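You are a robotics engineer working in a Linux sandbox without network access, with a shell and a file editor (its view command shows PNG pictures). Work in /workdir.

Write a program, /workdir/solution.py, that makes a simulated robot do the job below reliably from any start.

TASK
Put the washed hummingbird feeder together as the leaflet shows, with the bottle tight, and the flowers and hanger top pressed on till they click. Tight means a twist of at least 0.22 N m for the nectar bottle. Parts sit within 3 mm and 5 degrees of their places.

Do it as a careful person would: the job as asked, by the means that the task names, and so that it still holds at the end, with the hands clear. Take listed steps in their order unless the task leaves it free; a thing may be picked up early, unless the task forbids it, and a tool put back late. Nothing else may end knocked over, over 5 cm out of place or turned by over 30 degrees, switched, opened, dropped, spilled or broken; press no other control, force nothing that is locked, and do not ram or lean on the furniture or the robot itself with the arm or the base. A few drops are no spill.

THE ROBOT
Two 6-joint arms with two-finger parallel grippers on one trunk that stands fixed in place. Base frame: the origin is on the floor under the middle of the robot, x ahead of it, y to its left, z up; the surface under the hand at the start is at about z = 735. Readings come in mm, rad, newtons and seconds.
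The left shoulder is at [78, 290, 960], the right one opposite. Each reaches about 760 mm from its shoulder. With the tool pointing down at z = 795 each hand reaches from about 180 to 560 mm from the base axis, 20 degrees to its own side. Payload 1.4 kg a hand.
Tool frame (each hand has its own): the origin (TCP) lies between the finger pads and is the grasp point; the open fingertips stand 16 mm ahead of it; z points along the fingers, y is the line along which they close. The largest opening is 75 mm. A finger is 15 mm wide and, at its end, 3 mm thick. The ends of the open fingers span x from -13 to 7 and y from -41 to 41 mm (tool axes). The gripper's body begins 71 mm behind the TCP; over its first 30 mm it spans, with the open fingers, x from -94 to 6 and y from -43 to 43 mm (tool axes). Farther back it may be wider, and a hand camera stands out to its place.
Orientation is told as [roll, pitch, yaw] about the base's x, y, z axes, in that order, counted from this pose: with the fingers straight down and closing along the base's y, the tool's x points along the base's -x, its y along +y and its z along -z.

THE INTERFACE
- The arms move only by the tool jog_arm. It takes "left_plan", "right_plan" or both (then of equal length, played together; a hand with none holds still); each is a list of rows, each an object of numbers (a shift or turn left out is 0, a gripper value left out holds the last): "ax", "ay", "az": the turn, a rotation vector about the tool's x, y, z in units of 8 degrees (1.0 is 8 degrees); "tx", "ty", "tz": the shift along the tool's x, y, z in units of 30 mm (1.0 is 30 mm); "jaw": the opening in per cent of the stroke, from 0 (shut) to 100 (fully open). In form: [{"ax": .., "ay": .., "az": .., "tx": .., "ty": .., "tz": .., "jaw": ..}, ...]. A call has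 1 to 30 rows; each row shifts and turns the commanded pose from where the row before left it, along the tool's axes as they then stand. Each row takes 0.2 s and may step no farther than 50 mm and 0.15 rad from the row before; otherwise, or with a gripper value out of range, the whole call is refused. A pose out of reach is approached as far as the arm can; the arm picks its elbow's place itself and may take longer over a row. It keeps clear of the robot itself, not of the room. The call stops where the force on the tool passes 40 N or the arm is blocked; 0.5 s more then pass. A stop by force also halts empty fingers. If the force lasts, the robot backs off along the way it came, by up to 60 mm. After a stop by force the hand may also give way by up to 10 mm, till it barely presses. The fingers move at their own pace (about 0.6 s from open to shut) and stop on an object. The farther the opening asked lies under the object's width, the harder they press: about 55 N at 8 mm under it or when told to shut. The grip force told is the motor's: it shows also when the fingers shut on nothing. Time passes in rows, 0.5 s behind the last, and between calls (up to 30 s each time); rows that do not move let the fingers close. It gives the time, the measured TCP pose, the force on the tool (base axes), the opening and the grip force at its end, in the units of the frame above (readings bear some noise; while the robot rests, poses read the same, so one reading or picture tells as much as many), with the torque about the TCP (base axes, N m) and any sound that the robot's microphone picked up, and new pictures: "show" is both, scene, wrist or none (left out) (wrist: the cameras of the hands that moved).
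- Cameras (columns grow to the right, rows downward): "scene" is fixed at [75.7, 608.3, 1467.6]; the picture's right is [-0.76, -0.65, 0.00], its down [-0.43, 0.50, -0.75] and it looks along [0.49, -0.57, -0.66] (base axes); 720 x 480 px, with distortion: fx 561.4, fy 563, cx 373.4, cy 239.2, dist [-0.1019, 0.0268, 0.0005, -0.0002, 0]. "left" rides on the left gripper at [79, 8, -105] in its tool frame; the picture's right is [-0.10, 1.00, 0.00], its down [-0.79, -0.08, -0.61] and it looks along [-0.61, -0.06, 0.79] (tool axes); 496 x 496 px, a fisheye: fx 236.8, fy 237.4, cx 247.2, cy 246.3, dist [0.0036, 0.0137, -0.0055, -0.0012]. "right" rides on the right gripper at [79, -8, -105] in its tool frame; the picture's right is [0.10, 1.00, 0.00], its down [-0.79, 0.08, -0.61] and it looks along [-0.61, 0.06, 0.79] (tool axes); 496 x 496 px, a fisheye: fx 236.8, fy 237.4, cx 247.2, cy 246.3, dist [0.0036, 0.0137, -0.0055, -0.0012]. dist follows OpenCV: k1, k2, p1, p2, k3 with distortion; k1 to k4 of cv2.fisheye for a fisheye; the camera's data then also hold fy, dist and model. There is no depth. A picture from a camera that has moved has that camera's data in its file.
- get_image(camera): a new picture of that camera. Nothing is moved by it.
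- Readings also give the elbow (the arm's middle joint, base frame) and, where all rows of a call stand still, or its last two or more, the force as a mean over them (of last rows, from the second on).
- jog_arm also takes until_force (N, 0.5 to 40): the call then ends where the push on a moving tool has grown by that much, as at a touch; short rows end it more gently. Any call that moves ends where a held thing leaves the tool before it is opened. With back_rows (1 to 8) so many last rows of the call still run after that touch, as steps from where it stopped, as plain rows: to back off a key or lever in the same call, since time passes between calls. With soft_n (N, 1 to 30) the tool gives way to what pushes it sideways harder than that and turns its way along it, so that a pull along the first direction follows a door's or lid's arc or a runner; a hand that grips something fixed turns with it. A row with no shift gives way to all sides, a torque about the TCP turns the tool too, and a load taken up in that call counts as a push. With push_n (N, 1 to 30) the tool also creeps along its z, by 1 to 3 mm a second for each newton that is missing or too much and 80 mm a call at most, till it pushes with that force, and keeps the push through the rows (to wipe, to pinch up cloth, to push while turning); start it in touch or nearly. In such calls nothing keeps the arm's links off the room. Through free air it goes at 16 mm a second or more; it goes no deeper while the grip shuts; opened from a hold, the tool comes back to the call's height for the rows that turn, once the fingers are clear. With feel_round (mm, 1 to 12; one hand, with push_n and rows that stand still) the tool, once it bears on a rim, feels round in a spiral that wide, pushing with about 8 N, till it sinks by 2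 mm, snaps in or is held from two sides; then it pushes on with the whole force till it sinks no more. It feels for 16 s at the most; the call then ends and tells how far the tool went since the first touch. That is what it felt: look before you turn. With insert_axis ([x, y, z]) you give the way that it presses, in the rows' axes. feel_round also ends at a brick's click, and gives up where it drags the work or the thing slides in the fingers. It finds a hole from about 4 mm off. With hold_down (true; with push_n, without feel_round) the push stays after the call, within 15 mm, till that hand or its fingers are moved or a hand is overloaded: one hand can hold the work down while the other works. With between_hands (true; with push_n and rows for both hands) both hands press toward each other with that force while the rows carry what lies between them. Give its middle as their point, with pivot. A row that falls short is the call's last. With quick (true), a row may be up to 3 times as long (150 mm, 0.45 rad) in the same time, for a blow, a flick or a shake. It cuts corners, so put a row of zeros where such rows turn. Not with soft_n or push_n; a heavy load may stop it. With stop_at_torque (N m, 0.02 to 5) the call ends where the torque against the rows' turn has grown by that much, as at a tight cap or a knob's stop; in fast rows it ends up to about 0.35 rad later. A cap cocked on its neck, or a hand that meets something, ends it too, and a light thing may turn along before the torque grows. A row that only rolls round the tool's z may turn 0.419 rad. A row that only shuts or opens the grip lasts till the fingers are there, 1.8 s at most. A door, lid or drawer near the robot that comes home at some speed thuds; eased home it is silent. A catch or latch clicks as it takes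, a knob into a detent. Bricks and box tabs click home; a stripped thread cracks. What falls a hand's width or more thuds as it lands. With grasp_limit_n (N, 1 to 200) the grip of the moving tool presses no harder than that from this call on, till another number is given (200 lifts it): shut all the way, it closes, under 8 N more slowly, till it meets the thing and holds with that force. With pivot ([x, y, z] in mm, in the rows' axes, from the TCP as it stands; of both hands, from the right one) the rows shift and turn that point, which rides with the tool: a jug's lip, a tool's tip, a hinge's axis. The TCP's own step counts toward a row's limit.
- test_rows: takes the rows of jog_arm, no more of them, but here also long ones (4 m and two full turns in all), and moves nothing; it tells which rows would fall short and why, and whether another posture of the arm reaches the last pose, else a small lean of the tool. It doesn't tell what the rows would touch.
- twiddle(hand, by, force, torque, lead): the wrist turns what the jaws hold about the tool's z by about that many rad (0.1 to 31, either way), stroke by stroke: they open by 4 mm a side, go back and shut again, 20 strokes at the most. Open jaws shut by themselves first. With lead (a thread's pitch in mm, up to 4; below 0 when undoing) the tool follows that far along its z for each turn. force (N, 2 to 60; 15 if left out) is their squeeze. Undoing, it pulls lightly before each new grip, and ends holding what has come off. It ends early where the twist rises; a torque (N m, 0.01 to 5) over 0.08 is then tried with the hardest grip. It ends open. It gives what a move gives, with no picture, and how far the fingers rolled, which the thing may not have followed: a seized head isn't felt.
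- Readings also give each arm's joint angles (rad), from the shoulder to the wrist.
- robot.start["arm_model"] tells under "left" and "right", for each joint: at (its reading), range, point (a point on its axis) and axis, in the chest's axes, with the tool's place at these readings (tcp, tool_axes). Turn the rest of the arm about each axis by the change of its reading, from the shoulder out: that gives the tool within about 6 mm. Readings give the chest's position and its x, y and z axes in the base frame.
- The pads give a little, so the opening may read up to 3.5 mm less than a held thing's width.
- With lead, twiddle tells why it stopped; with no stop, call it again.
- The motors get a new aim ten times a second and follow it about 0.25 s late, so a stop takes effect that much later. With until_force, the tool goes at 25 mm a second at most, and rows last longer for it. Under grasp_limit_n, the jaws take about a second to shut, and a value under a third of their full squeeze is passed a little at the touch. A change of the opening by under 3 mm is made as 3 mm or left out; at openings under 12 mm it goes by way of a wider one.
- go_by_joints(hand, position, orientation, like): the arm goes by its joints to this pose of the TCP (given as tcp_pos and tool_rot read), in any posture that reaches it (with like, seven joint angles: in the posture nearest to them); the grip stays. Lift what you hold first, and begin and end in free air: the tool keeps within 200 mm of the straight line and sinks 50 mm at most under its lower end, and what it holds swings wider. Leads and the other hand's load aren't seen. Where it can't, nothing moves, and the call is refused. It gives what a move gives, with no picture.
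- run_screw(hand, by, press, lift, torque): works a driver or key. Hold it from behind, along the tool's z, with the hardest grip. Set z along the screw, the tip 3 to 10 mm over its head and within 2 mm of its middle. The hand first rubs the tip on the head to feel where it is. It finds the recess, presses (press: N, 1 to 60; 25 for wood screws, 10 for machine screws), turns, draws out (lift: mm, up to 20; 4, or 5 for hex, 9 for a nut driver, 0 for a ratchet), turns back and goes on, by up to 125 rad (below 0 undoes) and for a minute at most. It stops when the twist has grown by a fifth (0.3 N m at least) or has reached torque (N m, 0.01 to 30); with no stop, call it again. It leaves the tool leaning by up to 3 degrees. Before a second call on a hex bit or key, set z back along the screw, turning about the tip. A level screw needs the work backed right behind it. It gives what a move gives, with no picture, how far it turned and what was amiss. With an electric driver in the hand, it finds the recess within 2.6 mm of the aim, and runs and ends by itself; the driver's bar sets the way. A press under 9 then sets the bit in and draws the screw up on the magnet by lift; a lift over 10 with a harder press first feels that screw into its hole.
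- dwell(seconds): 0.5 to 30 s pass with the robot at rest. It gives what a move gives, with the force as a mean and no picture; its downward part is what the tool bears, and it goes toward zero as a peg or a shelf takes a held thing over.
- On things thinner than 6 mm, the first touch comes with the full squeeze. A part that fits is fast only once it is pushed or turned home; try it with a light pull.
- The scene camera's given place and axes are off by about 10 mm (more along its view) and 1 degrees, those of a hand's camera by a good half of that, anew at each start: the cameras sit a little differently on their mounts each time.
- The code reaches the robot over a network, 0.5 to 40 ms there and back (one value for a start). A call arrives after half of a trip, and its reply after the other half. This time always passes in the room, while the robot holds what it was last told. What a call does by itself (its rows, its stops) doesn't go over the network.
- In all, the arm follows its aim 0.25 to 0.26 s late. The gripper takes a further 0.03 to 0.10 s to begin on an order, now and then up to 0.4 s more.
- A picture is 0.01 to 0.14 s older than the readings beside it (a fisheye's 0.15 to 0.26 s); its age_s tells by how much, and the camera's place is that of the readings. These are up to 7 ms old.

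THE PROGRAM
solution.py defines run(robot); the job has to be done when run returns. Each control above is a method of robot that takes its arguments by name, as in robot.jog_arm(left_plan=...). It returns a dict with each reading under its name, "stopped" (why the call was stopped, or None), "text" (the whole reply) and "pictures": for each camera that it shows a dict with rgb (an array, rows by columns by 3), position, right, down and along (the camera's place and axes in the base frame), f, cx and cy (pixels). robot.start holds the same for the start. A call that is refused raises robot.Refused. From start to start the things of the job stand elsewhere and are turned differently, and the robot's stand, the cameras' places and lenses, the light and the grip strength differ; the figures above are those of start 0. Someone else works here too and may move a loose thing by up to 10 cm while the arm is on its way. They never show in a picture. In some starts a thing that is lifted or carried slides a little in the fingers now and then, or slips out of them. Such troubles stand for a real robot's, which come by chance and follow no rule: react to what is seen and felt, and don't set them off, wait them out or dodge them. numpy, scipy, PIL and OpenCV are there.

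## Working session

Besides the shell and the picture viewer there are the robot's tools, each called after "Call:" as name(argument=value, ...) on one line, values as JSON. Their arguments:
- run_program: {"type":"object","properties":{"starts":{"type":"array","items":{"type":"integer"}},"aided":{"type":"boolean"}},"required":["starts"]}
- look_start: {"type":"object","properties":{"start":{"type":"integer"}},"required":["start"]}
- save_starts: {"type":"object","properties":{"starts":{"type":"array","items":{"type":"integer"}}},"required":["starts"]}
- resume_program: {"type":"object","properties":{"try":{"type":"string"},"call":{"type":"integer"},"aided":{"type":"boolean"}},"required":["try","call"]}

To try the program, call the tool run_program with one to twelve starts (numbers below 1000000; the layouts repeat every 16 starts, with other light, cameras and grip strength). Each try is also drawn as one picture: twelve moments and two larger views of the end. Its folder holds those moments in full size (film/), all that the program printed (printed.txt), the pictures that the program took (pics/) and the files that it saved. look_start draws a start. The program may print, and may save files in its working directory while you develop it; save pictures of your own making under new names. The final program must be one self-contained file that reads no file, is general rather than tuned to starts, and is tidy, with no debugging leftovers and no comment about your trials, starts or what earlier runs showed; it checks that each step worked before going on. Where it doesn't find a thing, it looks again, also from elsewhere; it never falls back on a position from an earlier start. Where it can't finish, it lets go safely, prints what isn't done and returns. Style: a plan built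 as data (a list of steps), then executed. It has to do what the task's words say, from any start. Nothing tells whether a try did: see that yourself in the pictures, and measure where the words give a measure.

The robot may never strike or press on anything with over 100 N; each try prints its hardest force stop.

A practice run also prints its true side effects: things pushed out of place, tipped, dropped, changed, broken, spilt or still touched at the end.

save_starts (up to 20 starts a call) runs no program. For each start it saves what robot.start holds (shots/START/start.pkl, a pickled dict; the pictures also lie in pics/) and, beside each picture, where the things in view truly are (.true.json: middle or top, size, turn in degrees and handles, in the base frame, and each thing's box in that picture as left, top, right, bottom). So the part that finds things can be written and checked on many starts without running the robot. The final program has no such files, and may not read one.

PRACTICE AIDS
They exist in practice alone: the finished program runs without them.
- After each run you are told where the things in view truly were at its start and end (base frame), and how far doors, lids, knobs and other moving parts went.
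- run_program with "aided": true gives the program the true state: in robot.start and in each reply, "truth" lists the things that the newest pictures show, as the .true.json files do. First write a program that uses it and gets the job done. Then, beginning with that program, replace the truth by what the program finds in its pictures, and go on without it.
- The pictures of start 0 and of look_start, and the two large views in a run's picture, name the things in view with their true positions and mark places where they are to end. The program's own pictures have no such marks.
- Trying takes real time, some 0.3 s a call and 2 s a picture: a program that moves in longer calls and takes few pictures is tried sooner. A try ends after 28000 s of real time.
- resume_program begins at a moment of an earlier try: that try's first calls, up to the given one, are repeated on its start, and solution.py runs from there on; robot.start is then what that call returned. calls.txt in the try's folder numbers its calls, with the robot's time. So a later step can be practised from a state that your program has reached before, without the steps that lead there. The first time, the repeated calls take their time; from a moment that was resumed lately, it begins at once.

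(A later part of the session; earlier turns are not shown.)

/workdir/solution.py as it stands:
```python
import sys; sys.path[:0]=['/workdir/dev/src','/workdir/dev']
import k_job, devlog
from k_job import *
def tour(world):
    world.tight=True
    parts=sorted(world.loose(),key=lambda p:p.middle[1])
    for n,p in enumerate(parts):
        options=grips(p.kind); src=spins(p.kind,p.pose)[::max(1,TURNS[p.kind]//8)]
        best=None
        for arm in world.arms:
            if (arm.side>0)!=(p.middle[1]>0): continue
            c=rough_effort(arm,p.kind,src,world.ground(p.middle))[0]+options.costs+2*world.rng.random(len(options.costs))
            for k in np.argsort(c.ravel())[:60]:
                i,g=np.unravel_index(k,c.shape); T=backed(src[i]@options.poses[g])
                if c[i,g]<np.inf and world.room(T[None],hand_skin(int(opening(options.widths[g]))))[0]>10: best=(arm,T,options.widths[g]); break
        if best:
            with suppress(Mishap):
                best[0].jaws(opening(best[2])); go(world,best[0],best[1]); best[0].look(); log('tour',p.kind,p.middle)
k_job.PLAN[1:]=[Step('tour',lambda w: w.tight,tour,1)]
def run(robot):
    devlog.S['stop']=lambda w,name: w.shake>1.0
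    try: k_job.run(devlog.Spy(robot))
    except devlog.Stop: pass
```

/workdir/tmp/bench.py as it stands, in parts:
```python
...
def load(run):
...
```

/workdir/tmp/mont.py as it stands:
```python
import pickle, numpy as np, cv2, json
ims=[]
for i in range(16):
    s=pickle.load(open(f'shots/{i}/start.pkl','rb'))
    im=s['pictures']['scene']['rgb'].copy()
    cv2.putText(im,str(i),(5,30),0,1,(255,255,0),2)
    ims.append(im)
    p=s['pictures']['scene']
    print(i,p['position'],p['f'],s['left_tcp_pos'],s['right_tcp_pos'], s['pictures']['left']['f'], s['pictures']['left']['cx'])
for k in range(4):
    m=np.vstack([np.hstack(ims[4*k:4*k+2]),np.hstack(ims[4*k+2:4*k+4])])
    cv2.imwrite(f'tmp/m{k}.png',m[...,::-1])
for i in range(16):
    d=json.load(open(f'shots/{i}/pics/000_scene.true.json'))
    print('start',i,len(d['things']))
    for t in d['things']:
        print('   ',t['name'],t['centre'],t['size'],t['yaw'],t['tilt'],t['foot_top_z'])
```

```bash
cd /workdir; export OMP_NUM_THREADS=1 OPENBLAS_NUM_THREADS=1; cat tmp/b2.py; cat tmp/b4.py; cat tmp/b3.py; cat tmp/bench.py; python tmp/b2.py b bottle 0 500 | tail -50
```

```text
import pickle,sys,numpy as np; sys.path[:0]=['/workdir/dev/src','/workdir/dev']
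R=sum((pickle.load(open(f'/workdir/tmp/b1_{sys.argv[1]}_{k}.pkl','rb')) for k in (0,1)),[])
F=[r for r in R if r.get('false')]; R=[r for r in R if not r.get('false')]
bad=lambda r:r['hit'] and (abs(r['tilt']-r['tt'])>(12 if r['d']<220 else 25) or abs(r['yaw'])>(8 if r['d']<220 else 25))
for kind in ('perch','flower','cover','hanger','bottle'):
    s=kind.ljust(7)
    for lo,hi in ((0,220),(220,330),(330,500)):
        E=[r for r in R if r['kind']==kind and lo<r['d']<hi]
        s+=f"| n {len(E):3d} miss {sum(not r['hit'] for r in E):3d} wrong {sum(bad(r) for r in E):3d} (part hid {sum(bad(r) for r in E if r['vis']<0.8):2d}) false {sum(r['kind']==kind and lo<r['d']<hi for r in F):2d} "
    print(s)
print('time',np.mean([r['dt'] for r in R]))
if len(sys.argv)>2:
    lo,hi=map(int,sys.argv[3:5])
    for r in R+F:
        if r['kind'] in sys.argv[2] and lo<r['d']<hi and (r.get('false') or not r['hit'] or bad(r)): print(r['run'],r['c'],r['kind'],r['at'].round(),'d',round(r['d']),'FALSE' if r.get('false') else f"vis {r['vis']:.1f} true {r['tt']}",'got',round(r['tilt']),round(r.get('yaw',0)),round(r['merit'],2))
"""show failures: b4.py TAG kinds"""
import sys; sys.path.insert(0,'/workdir/tmp')
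from bench import *
R=sum((pickle.load(open(f'/workdir/tmp/b1_{sys.argv[1]}_{k}.pkl','rb')) for k in (0,1)),[])
bad=lambda r:r['hit'] and (abs(r['tilt']-r['tt'])>(12 if r['d']<220 else 25) or abs(r['yaw'])>(8 if r['d']<220 else 25))
ims=[]
for r in R:
    if r['kind'] in sys.argv[2] and not r.get('false') and (not r['hit'] or bad(r)):
        run='/workdir/runs/'+r['run'].strip('/'); d=pickle.load(open(run+f"/p{r['c']:04d}.pkl",'rb')); v=View(d['picture'],d['pose'],d['white'])
        uv=v.project(r['at']); h=max(22,SHAPES[r['kind']].radius*237/r['d']*1.5); box=np.clip(np.r_[uv-h,uv+h],0,495).astype(int)
        items=[]
        if r['cands']:
            for kind,px,f in r['cands']:
                if kind==r['kind']: items=[(SHAPES[kind],max(f,key=lambda x:x[0].score)[0].pose)]; break
        ims.append(dbg.draw(v,items,box=box,size=(240,240),label=f"{r['run'][-2:]}:{r['c']} {r['tt']}>{r['tilt']:.0f} n{len(r['cands'])}"))
dbg.grid(ims[:30],6)
import sys; sys.path.insert(0,'/workdir/tmp')
from bench import *
import g_find
real=g_find.identify; res=[]; rng=np.random.default_rng(0); S=devlog.S
kinds=sys.argv[3].split(',') if len(sys.argv)>3 else list(LOOKS)
for run in runs()[int(sys.argv[1])::2]:
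    for c,w,v,T in load(run):
        eye=v.pose[:3,3]
        for p in T:
            d=norm(p.middle-eye); u=rng.random()
            odd=p.true_tilt>3 and p.kind!='bottle'
            if d>SIGHT-15 or u>(1 if d<175 else 0.12+0.2*odd+0.2*(p.kind in('bottle','hanger'))) or p.kind not in kinds: continue
            w.parts=[w.dish]+T; screen(v,w,p); vis=v.sees(apply(p.pose,grains(p.kind)[0])).mean()
            if vis<0.5: continue
            uv=v.project(p.middle); r=p.shape.radius*237/d*1.3; cands=[]
            def wrapped(view,world,kind,mark,pixel,*a):
                if norm(uv-pixel)>r or LOOKS[kind].colour!=LOOKS[p.kind].colour: return None
                q=real(view,world,kind,mark,pixel,*a); cands.append((kind,pixel,S['found'])); return q
            g_find.identify=wrapped
            w.parts=[w.dish]+[o for o in T if o is not p and o.true_tilt in(0,180,90) and o.kind!='bottle']; keepers=list(w.parts); t0=time.time()
            w.forget=lambda part:None
            for o in T: o.merit=9
            take_stock(w,v); found=[q for q in w.parts if q not in keepers]
            q=min((q for q in found if q.kind==p.kind),key=lambda q:norm(q.middle-p.middle),default=None)
            hit=q is not None and norm(q.middle-p.middle)<0.9*p.shape.radius
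            yaw=np.degrees(heading(inv(p.pose)@q.pose)) if hit and p.kind=='perch' and p.true_tilt==0 else 0
            res.append(dict(run=run[-11:],c=c,kind=p.kind,d=d,vis=vis,tt=p.true_tilt,hit=hit,tilt=q.tilt if hit else -1,yaw=yaw,merit=q.merit if hit else -9,err=q.middle-p.middle if hit else None,raw=apply(q.seen,q.shape.middle)-p.middle if hit else None,at=p.middle,dt=time.time()-t0,cands=cands,pose=p.pose,edge=abs(w.off_mat(p.middle)),eye=eye))
            for o in found:
                if o is not q or not hit: res.append(dict(run=run[-11:],c=c,kind=o.kind,d=d,false=True,merit=o.merit,at=o.middle,tilt=o.tilt))
    print(run[-11:],len(res),flush=True)
pickle.dump(res,open(f'/workdir/tmp/b1_{sys.argv[2]}_{sys.argv[1]}.pkl','wb'))
"""Recognition bench on stored aided pictures."""
import sys; sys.path[:0]=['/workdir/dev/src','/workdir/dev']
from k_job import *
import pickle,dbg,glob,devlog,copy,time
devlog.S['quiet']=True
def runs(): return sorted(glob.glob('/workdir/runs/042_*')+glob.glob('/workdir/runs/041_*'))
def load(run):
    cps=sorted(glob.glob(run+'/w[0-9]*.pkl')); w=next(x for x in (pickle.load(open(f,'rb')) for f in cps) if x.surveyed)
    first=int([l for l in open(run+'/log.txt') if 'flaws right' in l][0].split(']')[0][1:])
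    off=None; known={}
    for f in sorted(glob.glob(run+'/p[0-9]*.pkl')):
        d=pickle.load(open(f,'rb')); c=int(f[-8:-4])
        if off is None:
            t=dbg.truepose([t for t in d['truth'] if t['name']=='nectar dish'][0]); off=aligned('dish',w.dish.pose,t)@inv(t)
        if c<=first: continue
        if '041' in run and c>first+70: break
        v=View(d['picture'],d['pose'],w.arms[d['arm']=='right'].white); v.screens.append((make_hand(round(d['width'])),d['hand'],1.0))
        T=[]
        for t in d['truth']:
            if t['name'] in dbg.KIND and t['name']!='nectar dish':
                p=Part(dbg.KIND[t['name']],off@dbg.truepose(t)); p.true_tilt=t['tilt']; T.append(p)
        yield c,w,v,T
perch  | n 110 miss   2 wrong   0 (part hid  0) false  1 | n  29 miss   2 wrong   0 (part hid  0) false  1 | n  31 miss   0 wrong   0 (part hid  0) false  0 
flower | n 159 miss   4 wrong   0 (part hid  0) false  2 | n  34 miss   2 wrong   0 (part hid  0) false  0 | n  28 miss   0 wrong   0 (part hid  0) false  0 
cover  | n   9 miss   1 wrong   0 (part hid  0) false  0 | n   5 miss   0 wrong   0 (part hid  0) false  0 | n   6 miss   0 wrong   0 (part hid  0) false  0 
hanger | n  34 miss   0 wrong   0 (part hid  0) false  0 | n  15 miss   0 wrong   0 (part hid  0) false  1 | n  10 miss   2 wrong   0 (part hid  0) false  1 
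bottle | n  17 miss   5 wrong   0 (part hid  0) false  6 | n  13 miss   5 wrong   0 (part hid  0) false  1 | n  14 miss   4 wrong   1 (part hid  0) false  3 
time 1.3671562569614515
042_start17 115 bottle [ 661. -133.  814.] d 304 vis 0.6 true 0 got -1 0 -9
042_start22 63 bottle [ 647. -138.  774.] d 208 vis 1.0 true 90 got -1 0 -9
042_start22 69 bottle [ 647. -138.  774.] d 350 vis 1.0 true 90 got -1 0 -9
042_start24 72 bottle [640. -63. 774.] d 388 vis 0.7 true 90 got -1 0 -9
042_start28 50 bottle [702. -77. 774.] d 367 vis 1.0 true 90 got -1 0 -9
042_start28 65 bottle [702. -77. 774.] d 225 vis 1.0 true 90 got -1 0 -9
042_start28 124 bottle [702. -77. 774.] d 379 vis 1.0 true 90 got -1 0 -9
041_start15 68 bottle [ 620. -155.  774.] d 163 vis 1.0 true 90 got -1 0 -9
/041_start7 110 bottle [ 602. -212.  775.] d 272 vis 1.0 true 90 got -1 0 -9
042_start18 74 bottle [644. -92. 774.] d 293 vis 0.9 true 90 got -1 0 -9
042_start21 68 bottle [ 696. -160.  774.] d 310 vis 0.8 true 90 got -1 0 -9
042_start23 48 bottle [ 628. -181.  774.] d 364 vis 1.0 true 90 got 116 0 -0.31
042_start23 77 bottle [ 628. -181.  774.] d 198 vis 1.0 true 90 got -1 0 -9
042_start25 83 bottle [ 628. -196.  774.] d 174 vis 1.0 true 90 got -1 0 -9
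042_start30 71 bottle [582. -84. 774.] d 173 vis 1.0 true 90 got -1 0 -9
042_start22 63 bottle [546. -83. 775.] d 208 FALSE got 90 0 0.4
042_start22 69 bottle [654. -65. 765.] d 350 FALSE got 90 0 -0.18
042_start22 97 bottle [714. 168. 776.] d 163 FALSE got 65 0 -0.17
042_start24 72 bottle [753. -97. 767.] d 388 FALSE got 89 0 -0.32
042_start28 50 bottle [782. -11. 802.] d 367 FALSE got 42 0 -0.21
041_start15 73 bottle [ 619. -171.  775.] d 57 FALSE got 89 0 0.22
041_start15 79 bottle [687. -18. 767.] d 88 FALSE got 89 0 -0.57
041_start15 82 bottle [ 618. -170.  774.] d 90 FALSE got 90 0 -0.0
042_start18 74 bottle [683. 113. 764.] d 293 FALSE got 88 0 -0.17
042_start23 77 bottle [604. -34. 795.] d 198 FALSE got 63 0 -0.18
```

```bash
cd /workdir; cat dev/lg.sh dev/pv.py dev/sub.py; cat runs/041_start4/solution.py; grep -n "drag\|MISHAP\|stop=[^N]\|found\|bearing" runs/041_start13/log.txt | cut -c1-260 | head -50
```

```text
#!/bin/bash
# lg.sh RUN FROM TO [pattern to drop]
awk -F'[][]' -v a=$2 -v b=$3 '$2>=a && $2<=b' /workdir/runs/$1/log.txt | grep -v "${4:-guess\|  fine}" | sed 's/  */ /g; s/\[ /[/g' | cut -c1-${5:-150}
"""pv.py RUN call call ... : montage of the program's pictures"""
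import sys,pickle,glob,cv2,numpy as np
sys.path.insert(0,'/workdir/dev'); import dbg
a=sys.argv[2:]; files=sorted(glob.glob(f'/workdir/runs/{sys.argv[1]}/p[0-9]*.pkl')); n=[int(f[-8:-4]) for f in files]
pick=[]
for x in a:
    lo,hi=(x.split('-')+[x])[:2]; pick+=[f for f,k in zip(files,n) if int(lo)<=k<=int(hi)]
ims=[]
for f in pick:
    im=np.ascontiguousarray(pickle.load(open(f,'rb'))['picture']['rgb'][:400,:,::-1]); cv2.putText(im,f[-8:-4],(5,20),0,.6,(0,255,255),2); ims.append(im)
dbg.grid(ims,min(3,len(ims)))
def sub(path,a,b,n=1):
    path='/workdir/dev/src/'+path
    s=open(path).read(); assert s.count(a)>=1,(path,a); open(path,'w').write(s.replace(a,b) if n==0 else s.replace(a,b,n))
def between(path,a,b,new):
    """replace from the start of a up to (not including) b"""
    path='/workdir/dev/src/'+path
    s=open(path).read(); i=s.index(a); j=len(s) if b is None else s.index(b,i+1); open(path,'w').write(s[:i]+new+s[j:])
import sys; sys.path[:0]=['/workdir/dev/src','/workdir/dev']
import k_job, devlog
from k_job import *
def hard(world): return [p for p in world.loose() if world.stretch(p.middle)>635 and p.kind in('flower','bottle') or p.kind=='flower' and 20<p.tilt<150]
def fetch(world):
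    p=max(hard(world),key=lambda p:(p.kind=='flower',world.stretch(p.middle)))
    if not move(world,p,[shift(330,-200,735+(0 if p.kind=='flower' else 0))] if p.kind=='flower' else ()): drag(world,p)
k_job.PLAN[1:]=[Step('fetch',lambda w: not hard(w),fetch,9)]
def run(robot):
    devlog.S['stop']=lambda w,name: w.shake>1.5 or devlog.S['calls']>400
    try: k_job.run(devlog.Spy(robot))
    except devlog.Stop: pass
111:[61] drag flower [ 764.1 -189.8  747.2] right 0.47 [  0. -70.   0.] 57.50 [-0.3 -0.8 -0.6] [0.19, 1.27, 0.97, -0.15, 0.05, -0.76]
114:[65]   found [ 15.1  -2.6 -11.1] [ 3.9  2.2 -2.2]
115:[65] drag flower [ 774.6 -192.4  743.1] right 0.98 [-10. -70.   0.] 52.50 [ 0.  1. -0.] [0.09, 1.35, 0.9, -0.07, 0.11, 1.65]
118:[69]   found [1.6 4.3 0.4] [ 1.8 -1.4 -1.9]
123:[77]   bearing [-2.7  0.4 -7.7 -0.5  1.2  0.1]
124:[78]   dragged [-20.6 -34.4 -14.    1.9   1.2   4.8] [1.5 5.2 2.3]
127:[82] drag flower [ 775.9 -191.6  743.2] right 0.98 [-15. -70.   0.] 52.50 [ 0.  1. -0.] [0.09, 1.35, 0.9, -0.07, 0.11, 1.65]
130:[85]   found [0.  3.3 0.3] [ 1.7 -1.4 -2. ]
135:[92]   bearing [-2.5 -1.1 -6.6 -0.2  0.5  0.2]
136:[93]   dragged [-21.8 -36.2 -13.7   1.5   1.6   4.6] [4.7 4.2 3.8]
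139:[97] drag flower [ 770.  -192.8  743.3] right 0.79 [ -5. -70.   0.] 55.00 [-0.2 -0.8 -0.6] [0.14, 1.35, 0.81, -0.02, -0.13, -0.88]
142:[101]   found [-0.7 -2.3  0.2] [ 3.5  3.4 -2.5]
146:[108]   bearing [-3.1  0.4 -4.8  0.1  0.7  0. ]
147:[109]   dragged [ -4.  -53.7  -1.2   1.3  -0.2   1.6] [-1.6  1.2  4.3]
150:[113] drag flower [ 762.6 -248.2  743.4] right 0.50 [-65. -25.   0.] 55.00 [-0.4 -0.7 -0.6] [0.11, 1.3, 0.91, -0.08, 0.04, -0.76]
153:[116]   found [-0.   3.2 -0.3] [ 2.8  1.7 -1.4]
158:[124]   bearing [-0.8  1.1 -7.1  0.1  0.2 -0.1]
159:[125]   dragged [-67.  -19.8 -11.4   0.4   0.7   0.7] [3.7 1.3 3.2]
162:[129] MISHAP the flower is gone from its place
169:[132]   found [ 7.1 -2.4  4.5 12.7 65.1 -0.2]
170:[132] MISHAP the flower lies otherwise than it seemed to
172:[132] drag flower [ 765.5 -288.5  745.5] right 0.56 [-65.   0.   0.] 52.50 [-0.4 -0.7 -0.6] [0.06, 1.3, 0.85, 0.02, 0.05, -0.75]
175:[135]   found [-39.7   0.6   5.1] [ 5.8  4.3 -5.4]
176:[135] drag flower [ 720.7 -282.   746.6] right 0.43 [-55.  -5.   0.] 50.00 [-0.6  0.6 -0.5] [-0.1, 1.17, 1.06, 0.01, -0.21, 0.6]
179:[138]   found [-2.2  0.4 -0.6] [ 2.1 -0.4 -1.3]
183:[143]   bearing [-6.6  0.2 -9.7  0.3  1.6 -0. ]
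184:[144]     t=322.8 right n=7 {} p=[ 688.2 -283.3  751.7] F=[-1.8, 0.0, 0.6] M=[0.0, -0.06, 0.0] w=0.0 stop=stopped in row 5 (right hand): the force on the tool passed its limit at 40 N (the readings are from after the stop); the commanded pose is now the me
185:[144] MISHAP the right arm stopped (stopped in row 5 (right hand): the force on the tool passed its limit at 40 N (the readings are from after the stop); the commanded pose is now the measured one)
187:[146] drag flower [ 716.8 -281.8  745.6] right 0.44 [-50.  -5.   0.] 45.00 [-0.6  0.6 -0.5] [-0.09, 1.22, 0.9, 0.2, -0.19, 0.59]
190:[150]   found [0.5 2.6 0.8] [ 2.  -0.3 -1.4]
195:[157]   bearing [-2.5  2.1 -8.2 -0.1  0.9  0.2]
196:[158]   dragged [-58.5  -3.6 -20.4  -0.5   2.    0.1] [ 3.6 -0.9  2. ]
203:[167]   found [ 51.   -1.4 -15.3 -13.9 -30.1   1.1]
204:[167] MISHAP the flower lies otherwise than it seemed to
209:[170]   found [-6.4 -0.6  1.8  7.6 28.3  2.7]
210:[170] MISHAP the flower lies otherwise than it seemed to
216:[173]   found [ 0.4 -2.9  0.1  0.2  0.4 -0.2]
231:[205]   found [ -5.3 -12.9   0.1   0.1  -0.1  -0. ]
240:[222] MISHAP the flower is gone from its place
```

```bash
cd /workdir; ls runs/041_start13 | head -100 | tr '\n' ' '; cat dev/mont.py; python dev/mont.py runs/041_start13/v00{7,8,9}*.jpg runs/041_start13/v01[0-5]*.jpg -c 4 -s 0.7
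```

```text
calls.txt film film.png log.txt p0009.pkl p0011.pkl p0013.pkl p0015.pkl p0017.pkl p0020.pkl p0022.pkl p0024.pkl p0028.pkl p0030.pkl p0032.pkl p0035.pkl p0037.pkl p0039.pkl p0041.pkl p0044.pkl p0046.pkl p0048.pkl p0050.pkl p0052.pkl p0055.pkl p0057.pkl p0059.pkl p0061.pkl p0065.pkl p0069.pkl p0073.pkl p0079.pkl p0082.pkl p0085.pkl p0088.pkl p0094.pkl p0097.pkl p0101.pkl p0105.pkl p0110.pkl p0113.pkl p0116.pkl p0120.pkl p0126.pkl p0129.pkl p0132.pkl p0135.pkl p0138.pkl p0140.pkl p0150.pkl p0153.pkl p0159.pkl p0162.pkl p0167.pkl p0170.pkl p0173.pkl p0183.pkl p0187.pkl p0190.pkl p0193.pkl p0200.pkl p0205.pkl p0210.pkl p0213.pkl p0216.pkl p0222.pkl pics printed.txt solution.py v0073_0.jpg v0079_1.jpg v0088_2.jpg v0094_3.jpg v0105_4.jpg v0110_5.jpg v0120_6.jpg v0126_7.jpg v0140_8.jpg v0153_9.jpg v0159_0.jpg v0183_1.jpg v0187_2.jpg v0190_3.jpg v0210_4.jpg v0213_5.jpg w0000.pkl w0061.pkl w0129.pkl w0132.pkl w0144.pkl w0162.pkl w0167.pkl w0170.pkl w0200.pkl import sys, cv2, numpy as np
def mont(files,out,cols=2,scale=1.5,crop=None):
    ims=[]
    for f in files:
        im=cv2.imread(f)
        if crop: im=im[crop[1]:crop[3],crop[0]:crop[2]]
        im=cv2.resize(im,None,fx=scale,fy=scale,interpolation=cv2.INTER_CUBIC)
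        cv2.putText(im,f.split('/')[-1][:-4],(3,14),0,0.5,(0,255,255),1)
        ims.append(im)
    h=max(i.shape[0] for i in ims); w=max(i.shape[1] for i in ims)
    ims=[np.pad(i,((0,h-i.shape[0]),(0,w-i.shape[1]),(0,0))) for i in ims]
    while len(ims)%cols: ims.append(np.zeros_like(ims[0]))
    cv2.imwrite(out,np.vstack([np.hstack(ims[i:i+cols]) for i in range(0,len(ims),cols)]))
if __name__=='__main__':
    import argparse
    a=argparse.ArgumentParser(); a.add_argument('files',nargs='+'); a.add_argument('-o',default='/workdir/tmp/v.png'); a.add_argument('-c',type=int,default=2); a.add_argument('-s',type=float,default=1.5); a.add_argument('--crop',type=int,nargs=4)
    a=a.parse_args(); mont(a.files,a.o,a.c,a.s,a.crop)
```

View /workdir/tmp/v.png

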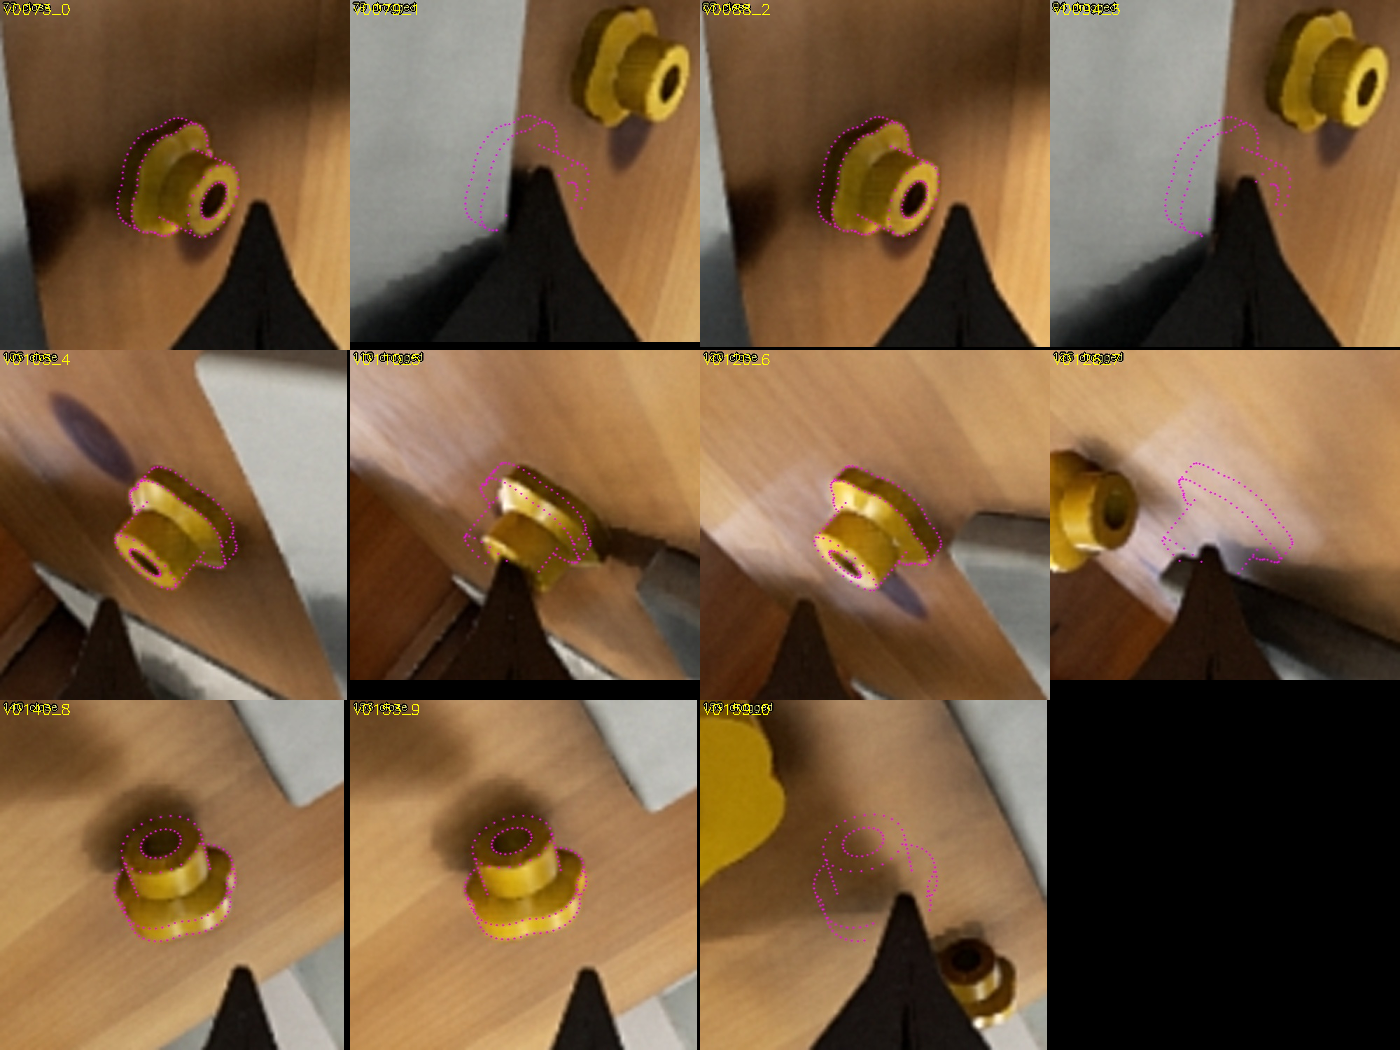

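```bash
cd /workdir; cat > tmp/far.py <<'E'
import json,glob,numpy as np
for s in range(16):
    T={}
    for f in glob.glob(f'/workdir/shots/{s}/pics/*.true.json')+glob.glob(f'/workdir/shots/{s}/*.true.json'):
        d=json.load(open(f)); d=d if isinstance(d,list) else d.get('things',d)
        for t in d:
            key=(t['name'],tuple(t.get('middle',t.get('top'))))
            T[key]=t
    if s==4: print([t for t in T.values()][:3])
    mat=[t for t in T.values() if 'board' in t['name']]
    out=[]
    for (n,p),t in T.items():
        r=min(np.hypot(p[0]-60,p[1]-y) for y in(300,-300))
        if r>635 and any(k in n for k in('flower','perch','bottle','hanger','cover','dish')): out.append(f"{n} {p} r={r:.0f} tilt {t.get('tilt')}")
    print(s,[(m.get('middle',m.get('top')),m.get('turn')) for m in mat],out)
E
python tmp/far.py
```

```text
Traceback (most recent call last):
  File "/workdir/tmp/far.py", line 7, in <module>
    key=(t['name'],tuple(t.get('middle',t.get('top'))))
                   ~~~~~^^^^^^^^^^^^^^^^^^^^^^^^^^^^^^
TypeError: 'NoneType' object is not iterable
```

```bash
cd /workdir; ls shots/4 shots/4/pics; python - <<'E'
import json,glob
f=glob.glob('/workdir/shots/4/**/*scene*.true.json',recursive=True)[0]
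d=json.load(open(f)); d=d if isinstance(d,list) else d
print(str(d)[:2500])
E
sed -n '/def truepose/,/^def /p' dev/dbg.py
```

```text
shots/4:
pics
start.pkl

shots/4/pics:
000_left.json
000_left.png
000_left.true.json
000_right.json
000_right.png
000_right.true.json
000_scene.json
000_scene.png
000_scene.true.json
{'time_s': 0.0, 'things': [{'name': 'nectar dish', 'centre': [634.0, 47.0, 773.0], 'size': [180.0, 164.0, 53.0], 'yaw': 4.0, 'tilt': 0, 'foot_top_z': [747.0, 800.0], 'box': [310, 203, 389, 265]}, {'name': 'feeder cover', 'centre': [640.0, 413.0, 758.0], 'size': [138.0, 159.0, 22.0], 'yaw': -167.0, 'tilt': 0, 'foot_top_z': [747.0, 769.0], 'box': [221, 333, 309, 415]}, {'name': 'perch', 'centre': [519.0, 411.0, 754.0], 'size': [40.0, 38.0, 15.0], 'yaw': 76.0, 'tilt': 0, 'foot_top_z': [747.0, 762.0], 'box': [313, 379, 339, 408]}, {'name': 'perch', 'centre': [452.0, 331.0, 754.0], 'size': [40.0, 38.0, 15.0], 'yaw': 80.0, 'tilt': 0, 'foot_top_z': [747.0, 762.0], 'box': [366, 354, 390, 381]}, {'name': 'perch', 'centre': [546.0, 219.0, 754.0], 'size': [40.0, 38.0, 15.0], 'yaw': 157.0, 'tilt': 0, 'foot_top_z': [747.0, 762.0], 'box': [346, 293, 370, 316]}, {'name': 'perch', 'centre': [459.0, 420.0, 754.0], 'size': [40.0, 38.0, 15.0], 'yaw': 162.0, 'tilt': 0, 'foot_top_z': [747.0, 762.0], 'box': [346, 396, 374, 425]}, {'name': 'perch', 'centre': [386.0, 327.0, 742.0], 'size': [40.0, 38.0, 15.0], 'yaw': 118.0, 'tilt': 0, 'foot_top_z': [735.0, 750.0], 'box': [407, 366, 429, 392]}, {'name': 'perch', 'centre': [397.0, -34.0, 749.0], 'size': [40.0, 38.0, 15.0], 'yaw': 87.0, 'tilt': 20, 'foot_top_z': [735.0, 763.0], 'box': [452, 229, 469, 245]}, {'name': 'feeding flower', 'centre': [481.0, -33.0, 755.0], 'size': [28.0, 29.0, 16.0], 'yaw': 2.0, 'tilt': 0, 'foot_top_z': [747.0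, 763.0], 'box': [420, 218, 433, 230]}, {'name': 'feeding flower', 'centre': [365.0, -245.0, 743.0], 'size': [28.0, 29.0, 16.0], 'yaw': -152.0, 'tilt': 0, 'foot_top_z': [735.0, 751.0]}, {'name': 'feeding flower', 'centre': [573.0, -298.0, 743.0], 'size': [28.0, 29.0, 16.0], 'yaw': -95.0, 'tilt': 0, 'foot_top_z': [735.0, 751.0], 'box': [417, 146, 428, 157]}, {'name': 'feeding flower', 'centre': [752.0, -182.0, 743.0], 'size': [28.0, 29.0, 16.0], 'yaw': 145.0, 'tilt': 0, 'foot_top_z': [735.0, 751.0], 'box': [336, 157, 346, 167]}, {'name': 'feeding flower', 'centre': [423.0, -295.0, 743.0], 'size': [28.0, 29.0, 16.0], 'yaw': 68.0, 'tilt': 0, 'foot_top_z': [735.0, 751.0]}, {'name': 'feeding flower', 'centre': [520.0, -291.0, 743.0], 'size': [28.0, 29.0, 16.0], 'yaw': 153.0, 'tilt': 0, 'foot_top_z': [735.0, 751.0], 'box': [436, 151, 447, 162]}, {'name': 'nectar bottle', 'centre': [700.0, -109.0, 774.0], 'size': [54.0, 54.0, 134.0], 'yaw': -83.0, 'tilt': 90, 'foot_top_z': [747.0, 801.0], 'box': [331, 152, 36
def truepose(t):
    from a_geom import shift,turn,Z,X,Y,rad
    from b_parts import SHAPES
    return shift(t['centre'])@turn(Z*rad(t['yaw']))@turn((-Y if 'bottle' in t['name'] else X)*rad(t['tilt']))@shift(-SHAPES[KIND[t['name']]].middle)
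def compose(items):
```

```bash
cd /workdir; cat > tmp/far.py <<'E'
import json,glob,numpy as np
for s in range(16):
    T={}
    for f in glob.glob(f'/workdir/shots/{s}/pics/*.true.json'):
        for t in json.load(open(f))['things']:
            if 'centre' in t: T[(t['name'],tuple(t['centre']))]=t
    mat=[t for t in T.values() if 'board' in t['name']]
    out=[]
    for (n,p),t in T.items():
        r=min(np.hypot(p[0]-60,p[1]-y) for y in(300,-300))
        if r>635 and any(k in n for k in('flower','perch','bottle','hanger','cover','dish')): out.append(f"{n.split()[-1]} {[int(x) for x in p]} r={r:.0f} tilt {t.get('tilt')}")
    m=mat[0]; a=np.radians(m['yaw']); 
    print(s,m['centre'],m['size'],m['yaw'],out)
E
python tmp/far.py; grep -h "flaws" runs/042_*/log.txt runs/041_*/log.txt| sed 's/\[[^]]*\]//2' | cut -c1-140
```

```text
[24] flaws left 8 2.80  [ 0.4 -0.2 -0.2  1.  -0.1 -0.8] [ 6.4 13.2  3.5] [0. 0. 0. 0. 0. 0.]
[43] flaws right 8 2.77  [-0.2 -0.5  0.3  2.3 -0.5 -1.4] [15.3 16.3  0.7] [0. 0. 0. 0. 0. 0.]
[24] flaws left 8 1.63  [ 0.2 -1.2  0.9  0.7 -1.   2.6] [19.  15.8  1.3] [0. 0. 0. 0. 0. 0.]
[44] flaws right 8 3.44  [-0.1 -0.1 -1.  -3.9 -1.1 -2.8] [-6.9 19.8  2.6] [0. 0. 0. 0. 0. 0.]
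[24] flaws left 8 1.78  [-0.8 -0.4  0.4 -0.1 -0.4 -2.1] [26.5  2.8  4.4] [0. 0. 0. 0. 0. 0.]
[44] flaws right 8 2.12  [-1.  -0.9  0.4  2.  -0.5  3.4] [27.5 -1.1 -0.5] [0. 0. 0. 0. 0. 0.]
[24] flaws left 8 1.96  [ 1.1 -0.6 -0.3 -0.9  1.6  3.6] [-13.4 -17.4   1.2] [0. 0. 0. 0. 0. 0.]
[41] flaws right 8 1.50  [ 0.2 -0.1  0.8 -2.6 -0.   1. ] [-10.5 -16.3   8.4] [0. 0. 0. 0. 0. 0.]
[20] flaws left 8 1.16  [-0.7 -0.1 -0.1 -0.8  0.9  2.6] [-28.7  13.8   5.3] [0. 0. 0. 0. 0. 0.]
[36] flaws right 8 1.86  [-0.7  0.1 -0.2 -2.1  0.  -0.2] [-44.4  11.    6.9] [0. 0. 0. 0. 0. 0.]
[25] flaws left 8 1.57  [ 0.2 -0.6  0.9  0.8  1.  -4.3] [39.5 14.   3.4] [0. 0. 0. 0. 0. 0.]
[44] flaws right 8 2.24  [-0.7 -0.4  0.6  2.  -1.1  2.6] [42.5  8.4  2.4] [0. 0. 0. 0. 0. 0.]
[20] flaws left 8 1.24  [-0.3 -1.   1.  -0.4 -0.3 -4.8] [-13.9  37.8   3.4] [0. 0. 0. 0. 0. 0.]
[39] flaws right 8 2.16  [-1.4 -0.8  0.6  1.7 -3.7 -0.1] [-9.7 31.5  1.5] [0. 0. 0. 0. 0. 0.]
[25] flaws left 8 1.27  [ 0.8 -0.5 -0.1  4.9  0.5 -0.4] [20.8 10.3 -2. ] [0. 0. 0. 0. 0. 0.]
[44] flaws right 8 2.46  [ 1.7 -0.8  0.3  0.9  2.5  0.9] [15.  10.   1.2] [0. 0. 0. 0. 0. 0.]
[23] flaws left 8 2.06  [ 1.6 -0.5  0.3  0.   0.3 -0. ] [-8.4 16.9  2.9] [0. 0. 0. 0. 0. 0.]
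[42] flaws right 8 1.37  [ 1.2 -0.7  0.6  0.6  0.6 -3.4] [ 7.  21.8  1.9] [0. 0. 0. 0. 0. 0.]
[24] flaws left 8 1.94  [ 1.  -0.   0.4  1.3  0.2  1.8] [ 3.8 -2.   6.5] [0. 0. 0. 0. 0. 0.]
[44] flaws right 8 1.84  [ 0.6 -0.7  0.5  1.7  1.4 -0.7] [12.3  5.4  2.3] [0. 0. 0. 0. 0. 0.]
[24] flaws left 8 1.21  [ 1.1 -0.5  0.5 -0.6  1.   1.5] [10.5  4.3  3.6] [0. 0. 0. 0. 0. 0.]
[44] flaws right 8 1.77  [ 0.7 -0.5  0.4  0.7  0.4 -1.9] [23.1  6.8  2.7] [0. 0. 0. 0. 0. 0.]
[22] flaws left 8 1.48  [ 1.  -0.7  0.3  3.1  3.1  1.4] [ 5.6 14.  -0.4] [0. 0. 0. 0. 0. 0.]
[41] flaws right 8 1.84  [ 0.2 -0.7  0.4  0.1  0.9 -0. ] [-6.9 13.3  1.6] [0. 0. 0. 0. 0. 0.]
[24] flaws left 8 2.02  [ 0.6 -0.5  0.2  2.  -0.1  4. ] [ 7.3 13.3  1.8] [0. 0. 0. 0. 0. 0.]
[44] flaws right 8 1.77  [ 0.  -0.3  0.7  1.3 -0.9 -0.6] [10.3 16.   4. ] [0. 0. 0. 0. 0. 0.]
[25] flaws left 8 2.29  [-0.7 -0.5  0.2  1.3 -1.8  3.5] [21.1 -4.7  2.9] [0. 0. 0. 0. 0. 0.]
[44] flaws right 8 1.98  [-0.9 -0.4  0.2 -1.5  0.2  2.3] [3.6 4.3 4.4] [0. 0. 0. 0. 0. 0.]
[25] flaws left 8 1.64  [ 1.  -0.8  0.7  2.4  0.7  2.6] [ 15.1 -19.5   1.3] [0. 0. 0. 0. 0. 0.]
[44] flaws right 8 1.96  [ 0.3 -0.6  0.3  2.   0.3 -3.4] [ 18.2 -14.9   2.1] [0. 0. 0. 0. 0. 0.]
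[23] flaws left 8 2.07  [ 0.2 -0.7  0.6  1.3  0.9 -3.9] [ 13.8 -18.3   2.4] [0. 0. 0. 0. 0. 0.]
[41] flaws right 8 2.02  [-0.5 -0.8  0.5  2.6 -0.9  2.7] [ 17.9 -22.8   0.8] [0. 0. 0. 0. 0. 0.]Traceback (most recent call last):
  File "/workdir/tmp/far.py", line 12, in <module>
    m=mat[0]; a=np.radians(m['yaw']);
      ~~~^^^
IndexError: list index out of range
```

```bash
cd /workdir; sed -i "s/    m=mat\[0\]; a=np.radians(m\['yaw'\]); /    m=mat[0] if mat else dict(centre=0,size=0,yaw=sorted({n for n,p in T}) if s==0 else 0)/" tmp/far.py; python tmp/far.py; grep -h "^\[[0-9]*\] mat" runs/041_*/log.txt
```

```text
0 0 0 ['feeder cover', 'feeding flower', 'hanger top', 'nectar bottle', 'nectar dish', 'perch'] []
1 0 0 0 []
2 0 0 0 []
3 0 0 0 []
4 0 0 0 ['flower [752, -182, 743] r=702 tilt 0', 'bottle [700, -109, 774] r=668 tilt 90']
5 0 0 0 ['bottle [701, -148, 774] r=659 tilt 90']
6 0 0 0 ['bottle [680, -142, 774] r=640 tilt 90']
7 0 0 0 ['flower [779, -284, 743] r=719 tilt 180', 'flower [696, -396, 743] r=643 tilt 0']
8 0 0 0 ['flower [721, -229, 755] r=665 tilt 0']
9 0 0 0 ['flower [713, -233, 755] r=656 tilt 0', 'top [697, -334, 769] r=638 tilt 0']
10 0 0 0 []
11 0 0 0 []
12 0 0 0 ['bottle [685, -91, 774] r=659 tilt 90', 'top [692, -188, 769] r=642 tilt 0']
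13 0 0 0 ['flower [780, -211, 743] r=725 tilt 180']
14 0 0 0 ['flower [715, -189, 755] r=664 tilt 0']
15 0 0 0 ['flower [750, -239, 743] r=693 tilt 0']
[61] mat [568.3 108.1 747. ] 0.50 []
[65] mat [579.9  37.5 747. ] -0.50 []
[95] mat [573.3  72.3 747. ] 1.00 []
[62] mat [573.3 -34.9 747. ] 0.00 []
```

```bash
cd /workdir; dev/lg.sh 041_start13 69 160 "guess\|seen" 170; dev/lg.sh 041_start7 90 400 "guess\|seen" 170 | head -60
```

```text
[69] found [1.6 4.3 0.4] [1.8 -1.4 -1.9]
[73] follow flower 0.60 0.65 141 [0.2 0.4 -0.3 -0. 0.9 -0.3]
[75] press [0. -0.7 1.8] [764.3 -188.3 758.2]
[76] press [2. 0.8 3.1] [764.3 -188.9 757.9]
[77] press [-2.5 -0.1 6.5] [763.1 -187.7 755.6]
[77] bearing [-2.7 0.4 -7.7 -0.5 1.2 0.1]
[78] dragged [-20.6 -34.4 -14. 1.9 1.2 4.8] [1.5 5.2 2.3]
[82] drag flower [775.9 -191.6 743.2] right 0.98 [-15. -70. 0.] 52.50 [0. 1. -0.] [0.09, 1.35, 0.9, -0.07, 0.11, 1.65]
[85] found [0. 3.3 0.3] [1.7 -1.4 -2. ]
[88] follow flower 0.66 0.72 143 [0.5 0.9 -0.5 0.2 0.2 1.1]
[90] press [2.1 0.1 1.8] [763.2 -188.7 759.3]
[91] press [2.8 -0.6 2.1] [762.4 -188.5 757.7]
[92] press [2.6 0. 5.1] [762.2 -188.9 756.5]
[92] bearing [-2.5 -1.1 -6.6 -0.2 0.5 0.2]
[93] dragged [-21.8 -36.2 -13.7 1.5 1.6 4.6] [4.7 4.2 3.8]
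[97] drag flower [770. -192.8 743.3] right 0.79 [-5. -70. 0.] 55.00 [-0.2 -0.8 -0.6] [0.14, 1.35, 0.81, -0.02, -0.13, -0.88]
[101] by edges flower 0.72 146 [2.8 1.2 -2.3 0.9 -0.1 -69.4]
[101] found [-0.7 -2.3 0.2] [3.5 3.4 -2.5]
[105] follow flower 0.48 0.66 146 [4.1 3.9 -2.6 0.2 -0.5 -1.3]
[107] press [1.2 -0.6 2. ] [761.2 -191.8 760.4]
[108] press [-1.3 -0.1 3.9] [760.8 -191.8 758.6]
[108] bearing [-3.1 0.4 -4.8 0.1 0.7 0. ]
[109] dragged [-4. -53.7 -1.2 1.3 -0.2 1.6] [-1.6 1.2 4.3]
[113] by edges flower 0.67 141 [-4.7 2. 0.5 -0.5 -1.1 81.4]
[113] drag flower [762.6 -248.2 743.4] right 0.50 [-65. -25. 0.] 55.00 [-0.4 -0.7 -0.6] [0.11, 1.3, 0.91, -0.08, 0.04, -0.76]
[116] by edges flower 0.68 141 [2.8 4.8 -1.6 -0.6 0.5 0.2]
[116] found [-0. 3.2 -0.3] [2.8 1.7 -1.4]
[120] follow flower 0.57 0.63 141 [-0.6 0.6 -0.9 -1.4 0.6 -1.1]
[122] press [-2. -0.3 1.7] [752.5 -242.2 760.5]
[123] press [2.2 -0.7 1.3] [752.2 -241.7 759.5]
[124] press [-1. -0.3 4.7] [751.8 -242.1 757.8]
[124] bearing [-0.8 1.1 -7.1 0.1 0.2 -0.1]
[125] dragged [-67. -19.8 -11.4 0.4 0.7 0.7] [3.7 1.3 3.2]
[129] by edges flower 0.18 101 [4.7 7.3 5.3 -3. 3.4 -3.5]
[129] MISHAP the flower is gone from its place
[129] ==== STEP fetch t 288.90 cpu 82 wall 237
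[129] leg flower [581.6 -283.4 746.4] 66.11 right 1.46 0 [332.3 -199.4 759.8] 46.11 20.00
[132] found [7.1 -2.4 4.5 12.7 65.1 -0.2]
[132] MISHAP the flower lies otherwise than it seemed to
[132] ==== STEP fetch t 296.80 cpu 85 wall 243
[132] drag flower [765.5 -288.5 745.5] right 0.56 [-65. 0. 0.] 52.50 [-0.4 -0.7 -0.6] [0.06, 1.3, 0.85, 0.02, 0.05, -0.75]
[135] found [-39.7 0.6 5.1] [5.8 4.3 -5.4]
[135] drag flower [720.7 -282. 746.6] right 0.43 [-55. -5. 0.] 50.00 [-0.6 0.6 -0.5] [-0.1, 1.17, 1.06, 0.01, -0.21, 0.6]
[138] found [-2.2 0.4 -0.6] [2.1 -0.4 -1.3]
[140] follow flower 0.55 0.57 146 [-0.2 0.2 -0.6 1.8 0.4 1.2]
[142] press [-4.3 0.9 2.3] [707.4 -286.6 769. ]
[143] press [0. 0.5 4.1] [705.7 -286. 766.7]
[143] bearing [-6.6 0.2 -9.7 0.3 1.6 -0. ]
[144] t=322.8 right n=7 {} p=[688.2 -283.3 751.7] F=[-1.8, 0.0, 0.6] M=[0.0, -0.06, 0.0] w=0.0 stop=stopped in row 5 (right hand): the force on the tool passed its limit 
[144] MISHAP the right arm stopped (stopped in row 5 (right hand): the force on the tool passed its limit at 40 N (the readings are from after the stop); the commanded po
[144] ==== STEP fetch t 322.80 cpu 89 wall 256
[146] drag flower [716.8 -281.8 745.6] right 0.44 [-50. -5. 0.] 45.00 [-0.6 0.6 -0.5] [-0.09, 1.22, 0.9, 0.2, -0.19, 0.59]
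[150] found [0.5 2.6 0.8] [2. -0.3 -1.4]
[153] follow flower 0.55 0.57 147 [-0. 0.9 -0.5 1.1 0.2 0.3]
[155] press [-1.3 0.5 2.6] [712.4 -283.2 771.9]
[156] press [2. 0.9 2.6] [711.8 -281.1 770.7]
[157] press [-0.3 -0.5 4.9] [711.7 -280.6 769.1]
[157] bearing [-2.5 2.1 -8.2 -0.1 0.9 0.2]
[158] dragged [-58.5 -3.6 -20.4 -0.5 2. 0.1] [3.6 -0.9 2. ]
[92] drag flower [783.2 -307.3 743.4] right 0.87 [-15. -70. 0.] 50.00 [0.2 1. -0. ] [0.0, 1.33, 0.91, -0.02, 0.15, 1.64]
[95] found [0.3 2.8 -0.2] [0.5 -0.6 -0.6]
[99] follow flower 0.62 0.62 148 [0.4 0.9 -0.6 -0.2 0.7 0.9]
[101] press [-1.4 -0.1 2.1] [772.2 -302.1 760.2]
[102] press [-2.9 -0.2 5.4] [772. -302. 758.8]
[102] bearing [-1.5 -0. -4.4 -0.4 -0.1 0.1]
[103] dragged [-22.6 -47.2 -12.6 1.9 2.5 3.2] [2.2 2.2 2. ]
[107] by edges flower 0.12 83 [-5.9 -5.1 2.7 -0. 3. -23.3]
[107] MISHAP the flower is gone from its place
[107] ==== STEP fetch t 254.80 cpu 73 wall 216
[107] leg flower [548.8 -402.2 746.3] 64.71 right 2.43 0 [326.1 -206.8 759.4] 31.69 35.00
[110] found [1.2 -0.3 -0.4 0. 0.7 1.4]
[110] raw [-0.7 -0.1 2.4]
[120] follow flower 0.56 0.56 144 [0.5 1.9 0.2 0.2 -2.3 1.8]
[120] at [-0.6 2.5 -2.3 0.1 0.6 0.8]
[122] follow flower 0.55 0.55 144 [0.3 -0.4 0.1 -0.3 -1.9 1.1]
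[122] at [1. -0.4 0.8 -0.5 0.3 0.1]
[123] width 26.30 28.30
[125] follow flower 0.53 0.53 119 [-0.8 0.4 -0.3 -0.4 6.9 -3.9]
[127] follow flower 0.58 0.58 120 [0. 0. 0. -0. -0.2 2.3]
[133] by edges flower 0.51 141 [2.8 0.3 1.8 0.3 0.3 -1. ]
[133] ==== STEP fetch t 295.90 cpu 79 wall 239
[133] drag flower [781.7 -307.7 743.3] right 0.85 [-15. -70. 0.] 50.00 [0.2 1. -0. ] [0.0, 1.32, 0.93, -0.03, 0.15, 1.64]
[137] found [2.2 1.1 0.1] [0.5 -0.6 -0.6]
[142] follow flower 0.64 0.65 145 [1.1 1.1 -0.1 -0.6 0.7 0.2]
[144] press [0.1 -0.5 2. ] [771.6 -303.9 760.8]
[145] press [-2.4 0.2 4.4] [771. -304.9 759.2]
[145] bearing [-3. -1. -4.6 -0.2 0.9 -0. ]
[146] dragged [-23.4 -52.6 -12.4 1.3 2.1 2.5] [-2.3 1.8 2.1]
[150] by edges flower 0.10 99 [-6.9 -7.2 2.4 0.3 0.8 -22.2]
[150] MISHAP the flower is gone from its place
```

```bash
cd /workdir; export OMP_NUM_THREADS=1 OPENBLAS_NUM_THREADS=1; python tmp/b4.py b bottle
```

```text
(no output)
```

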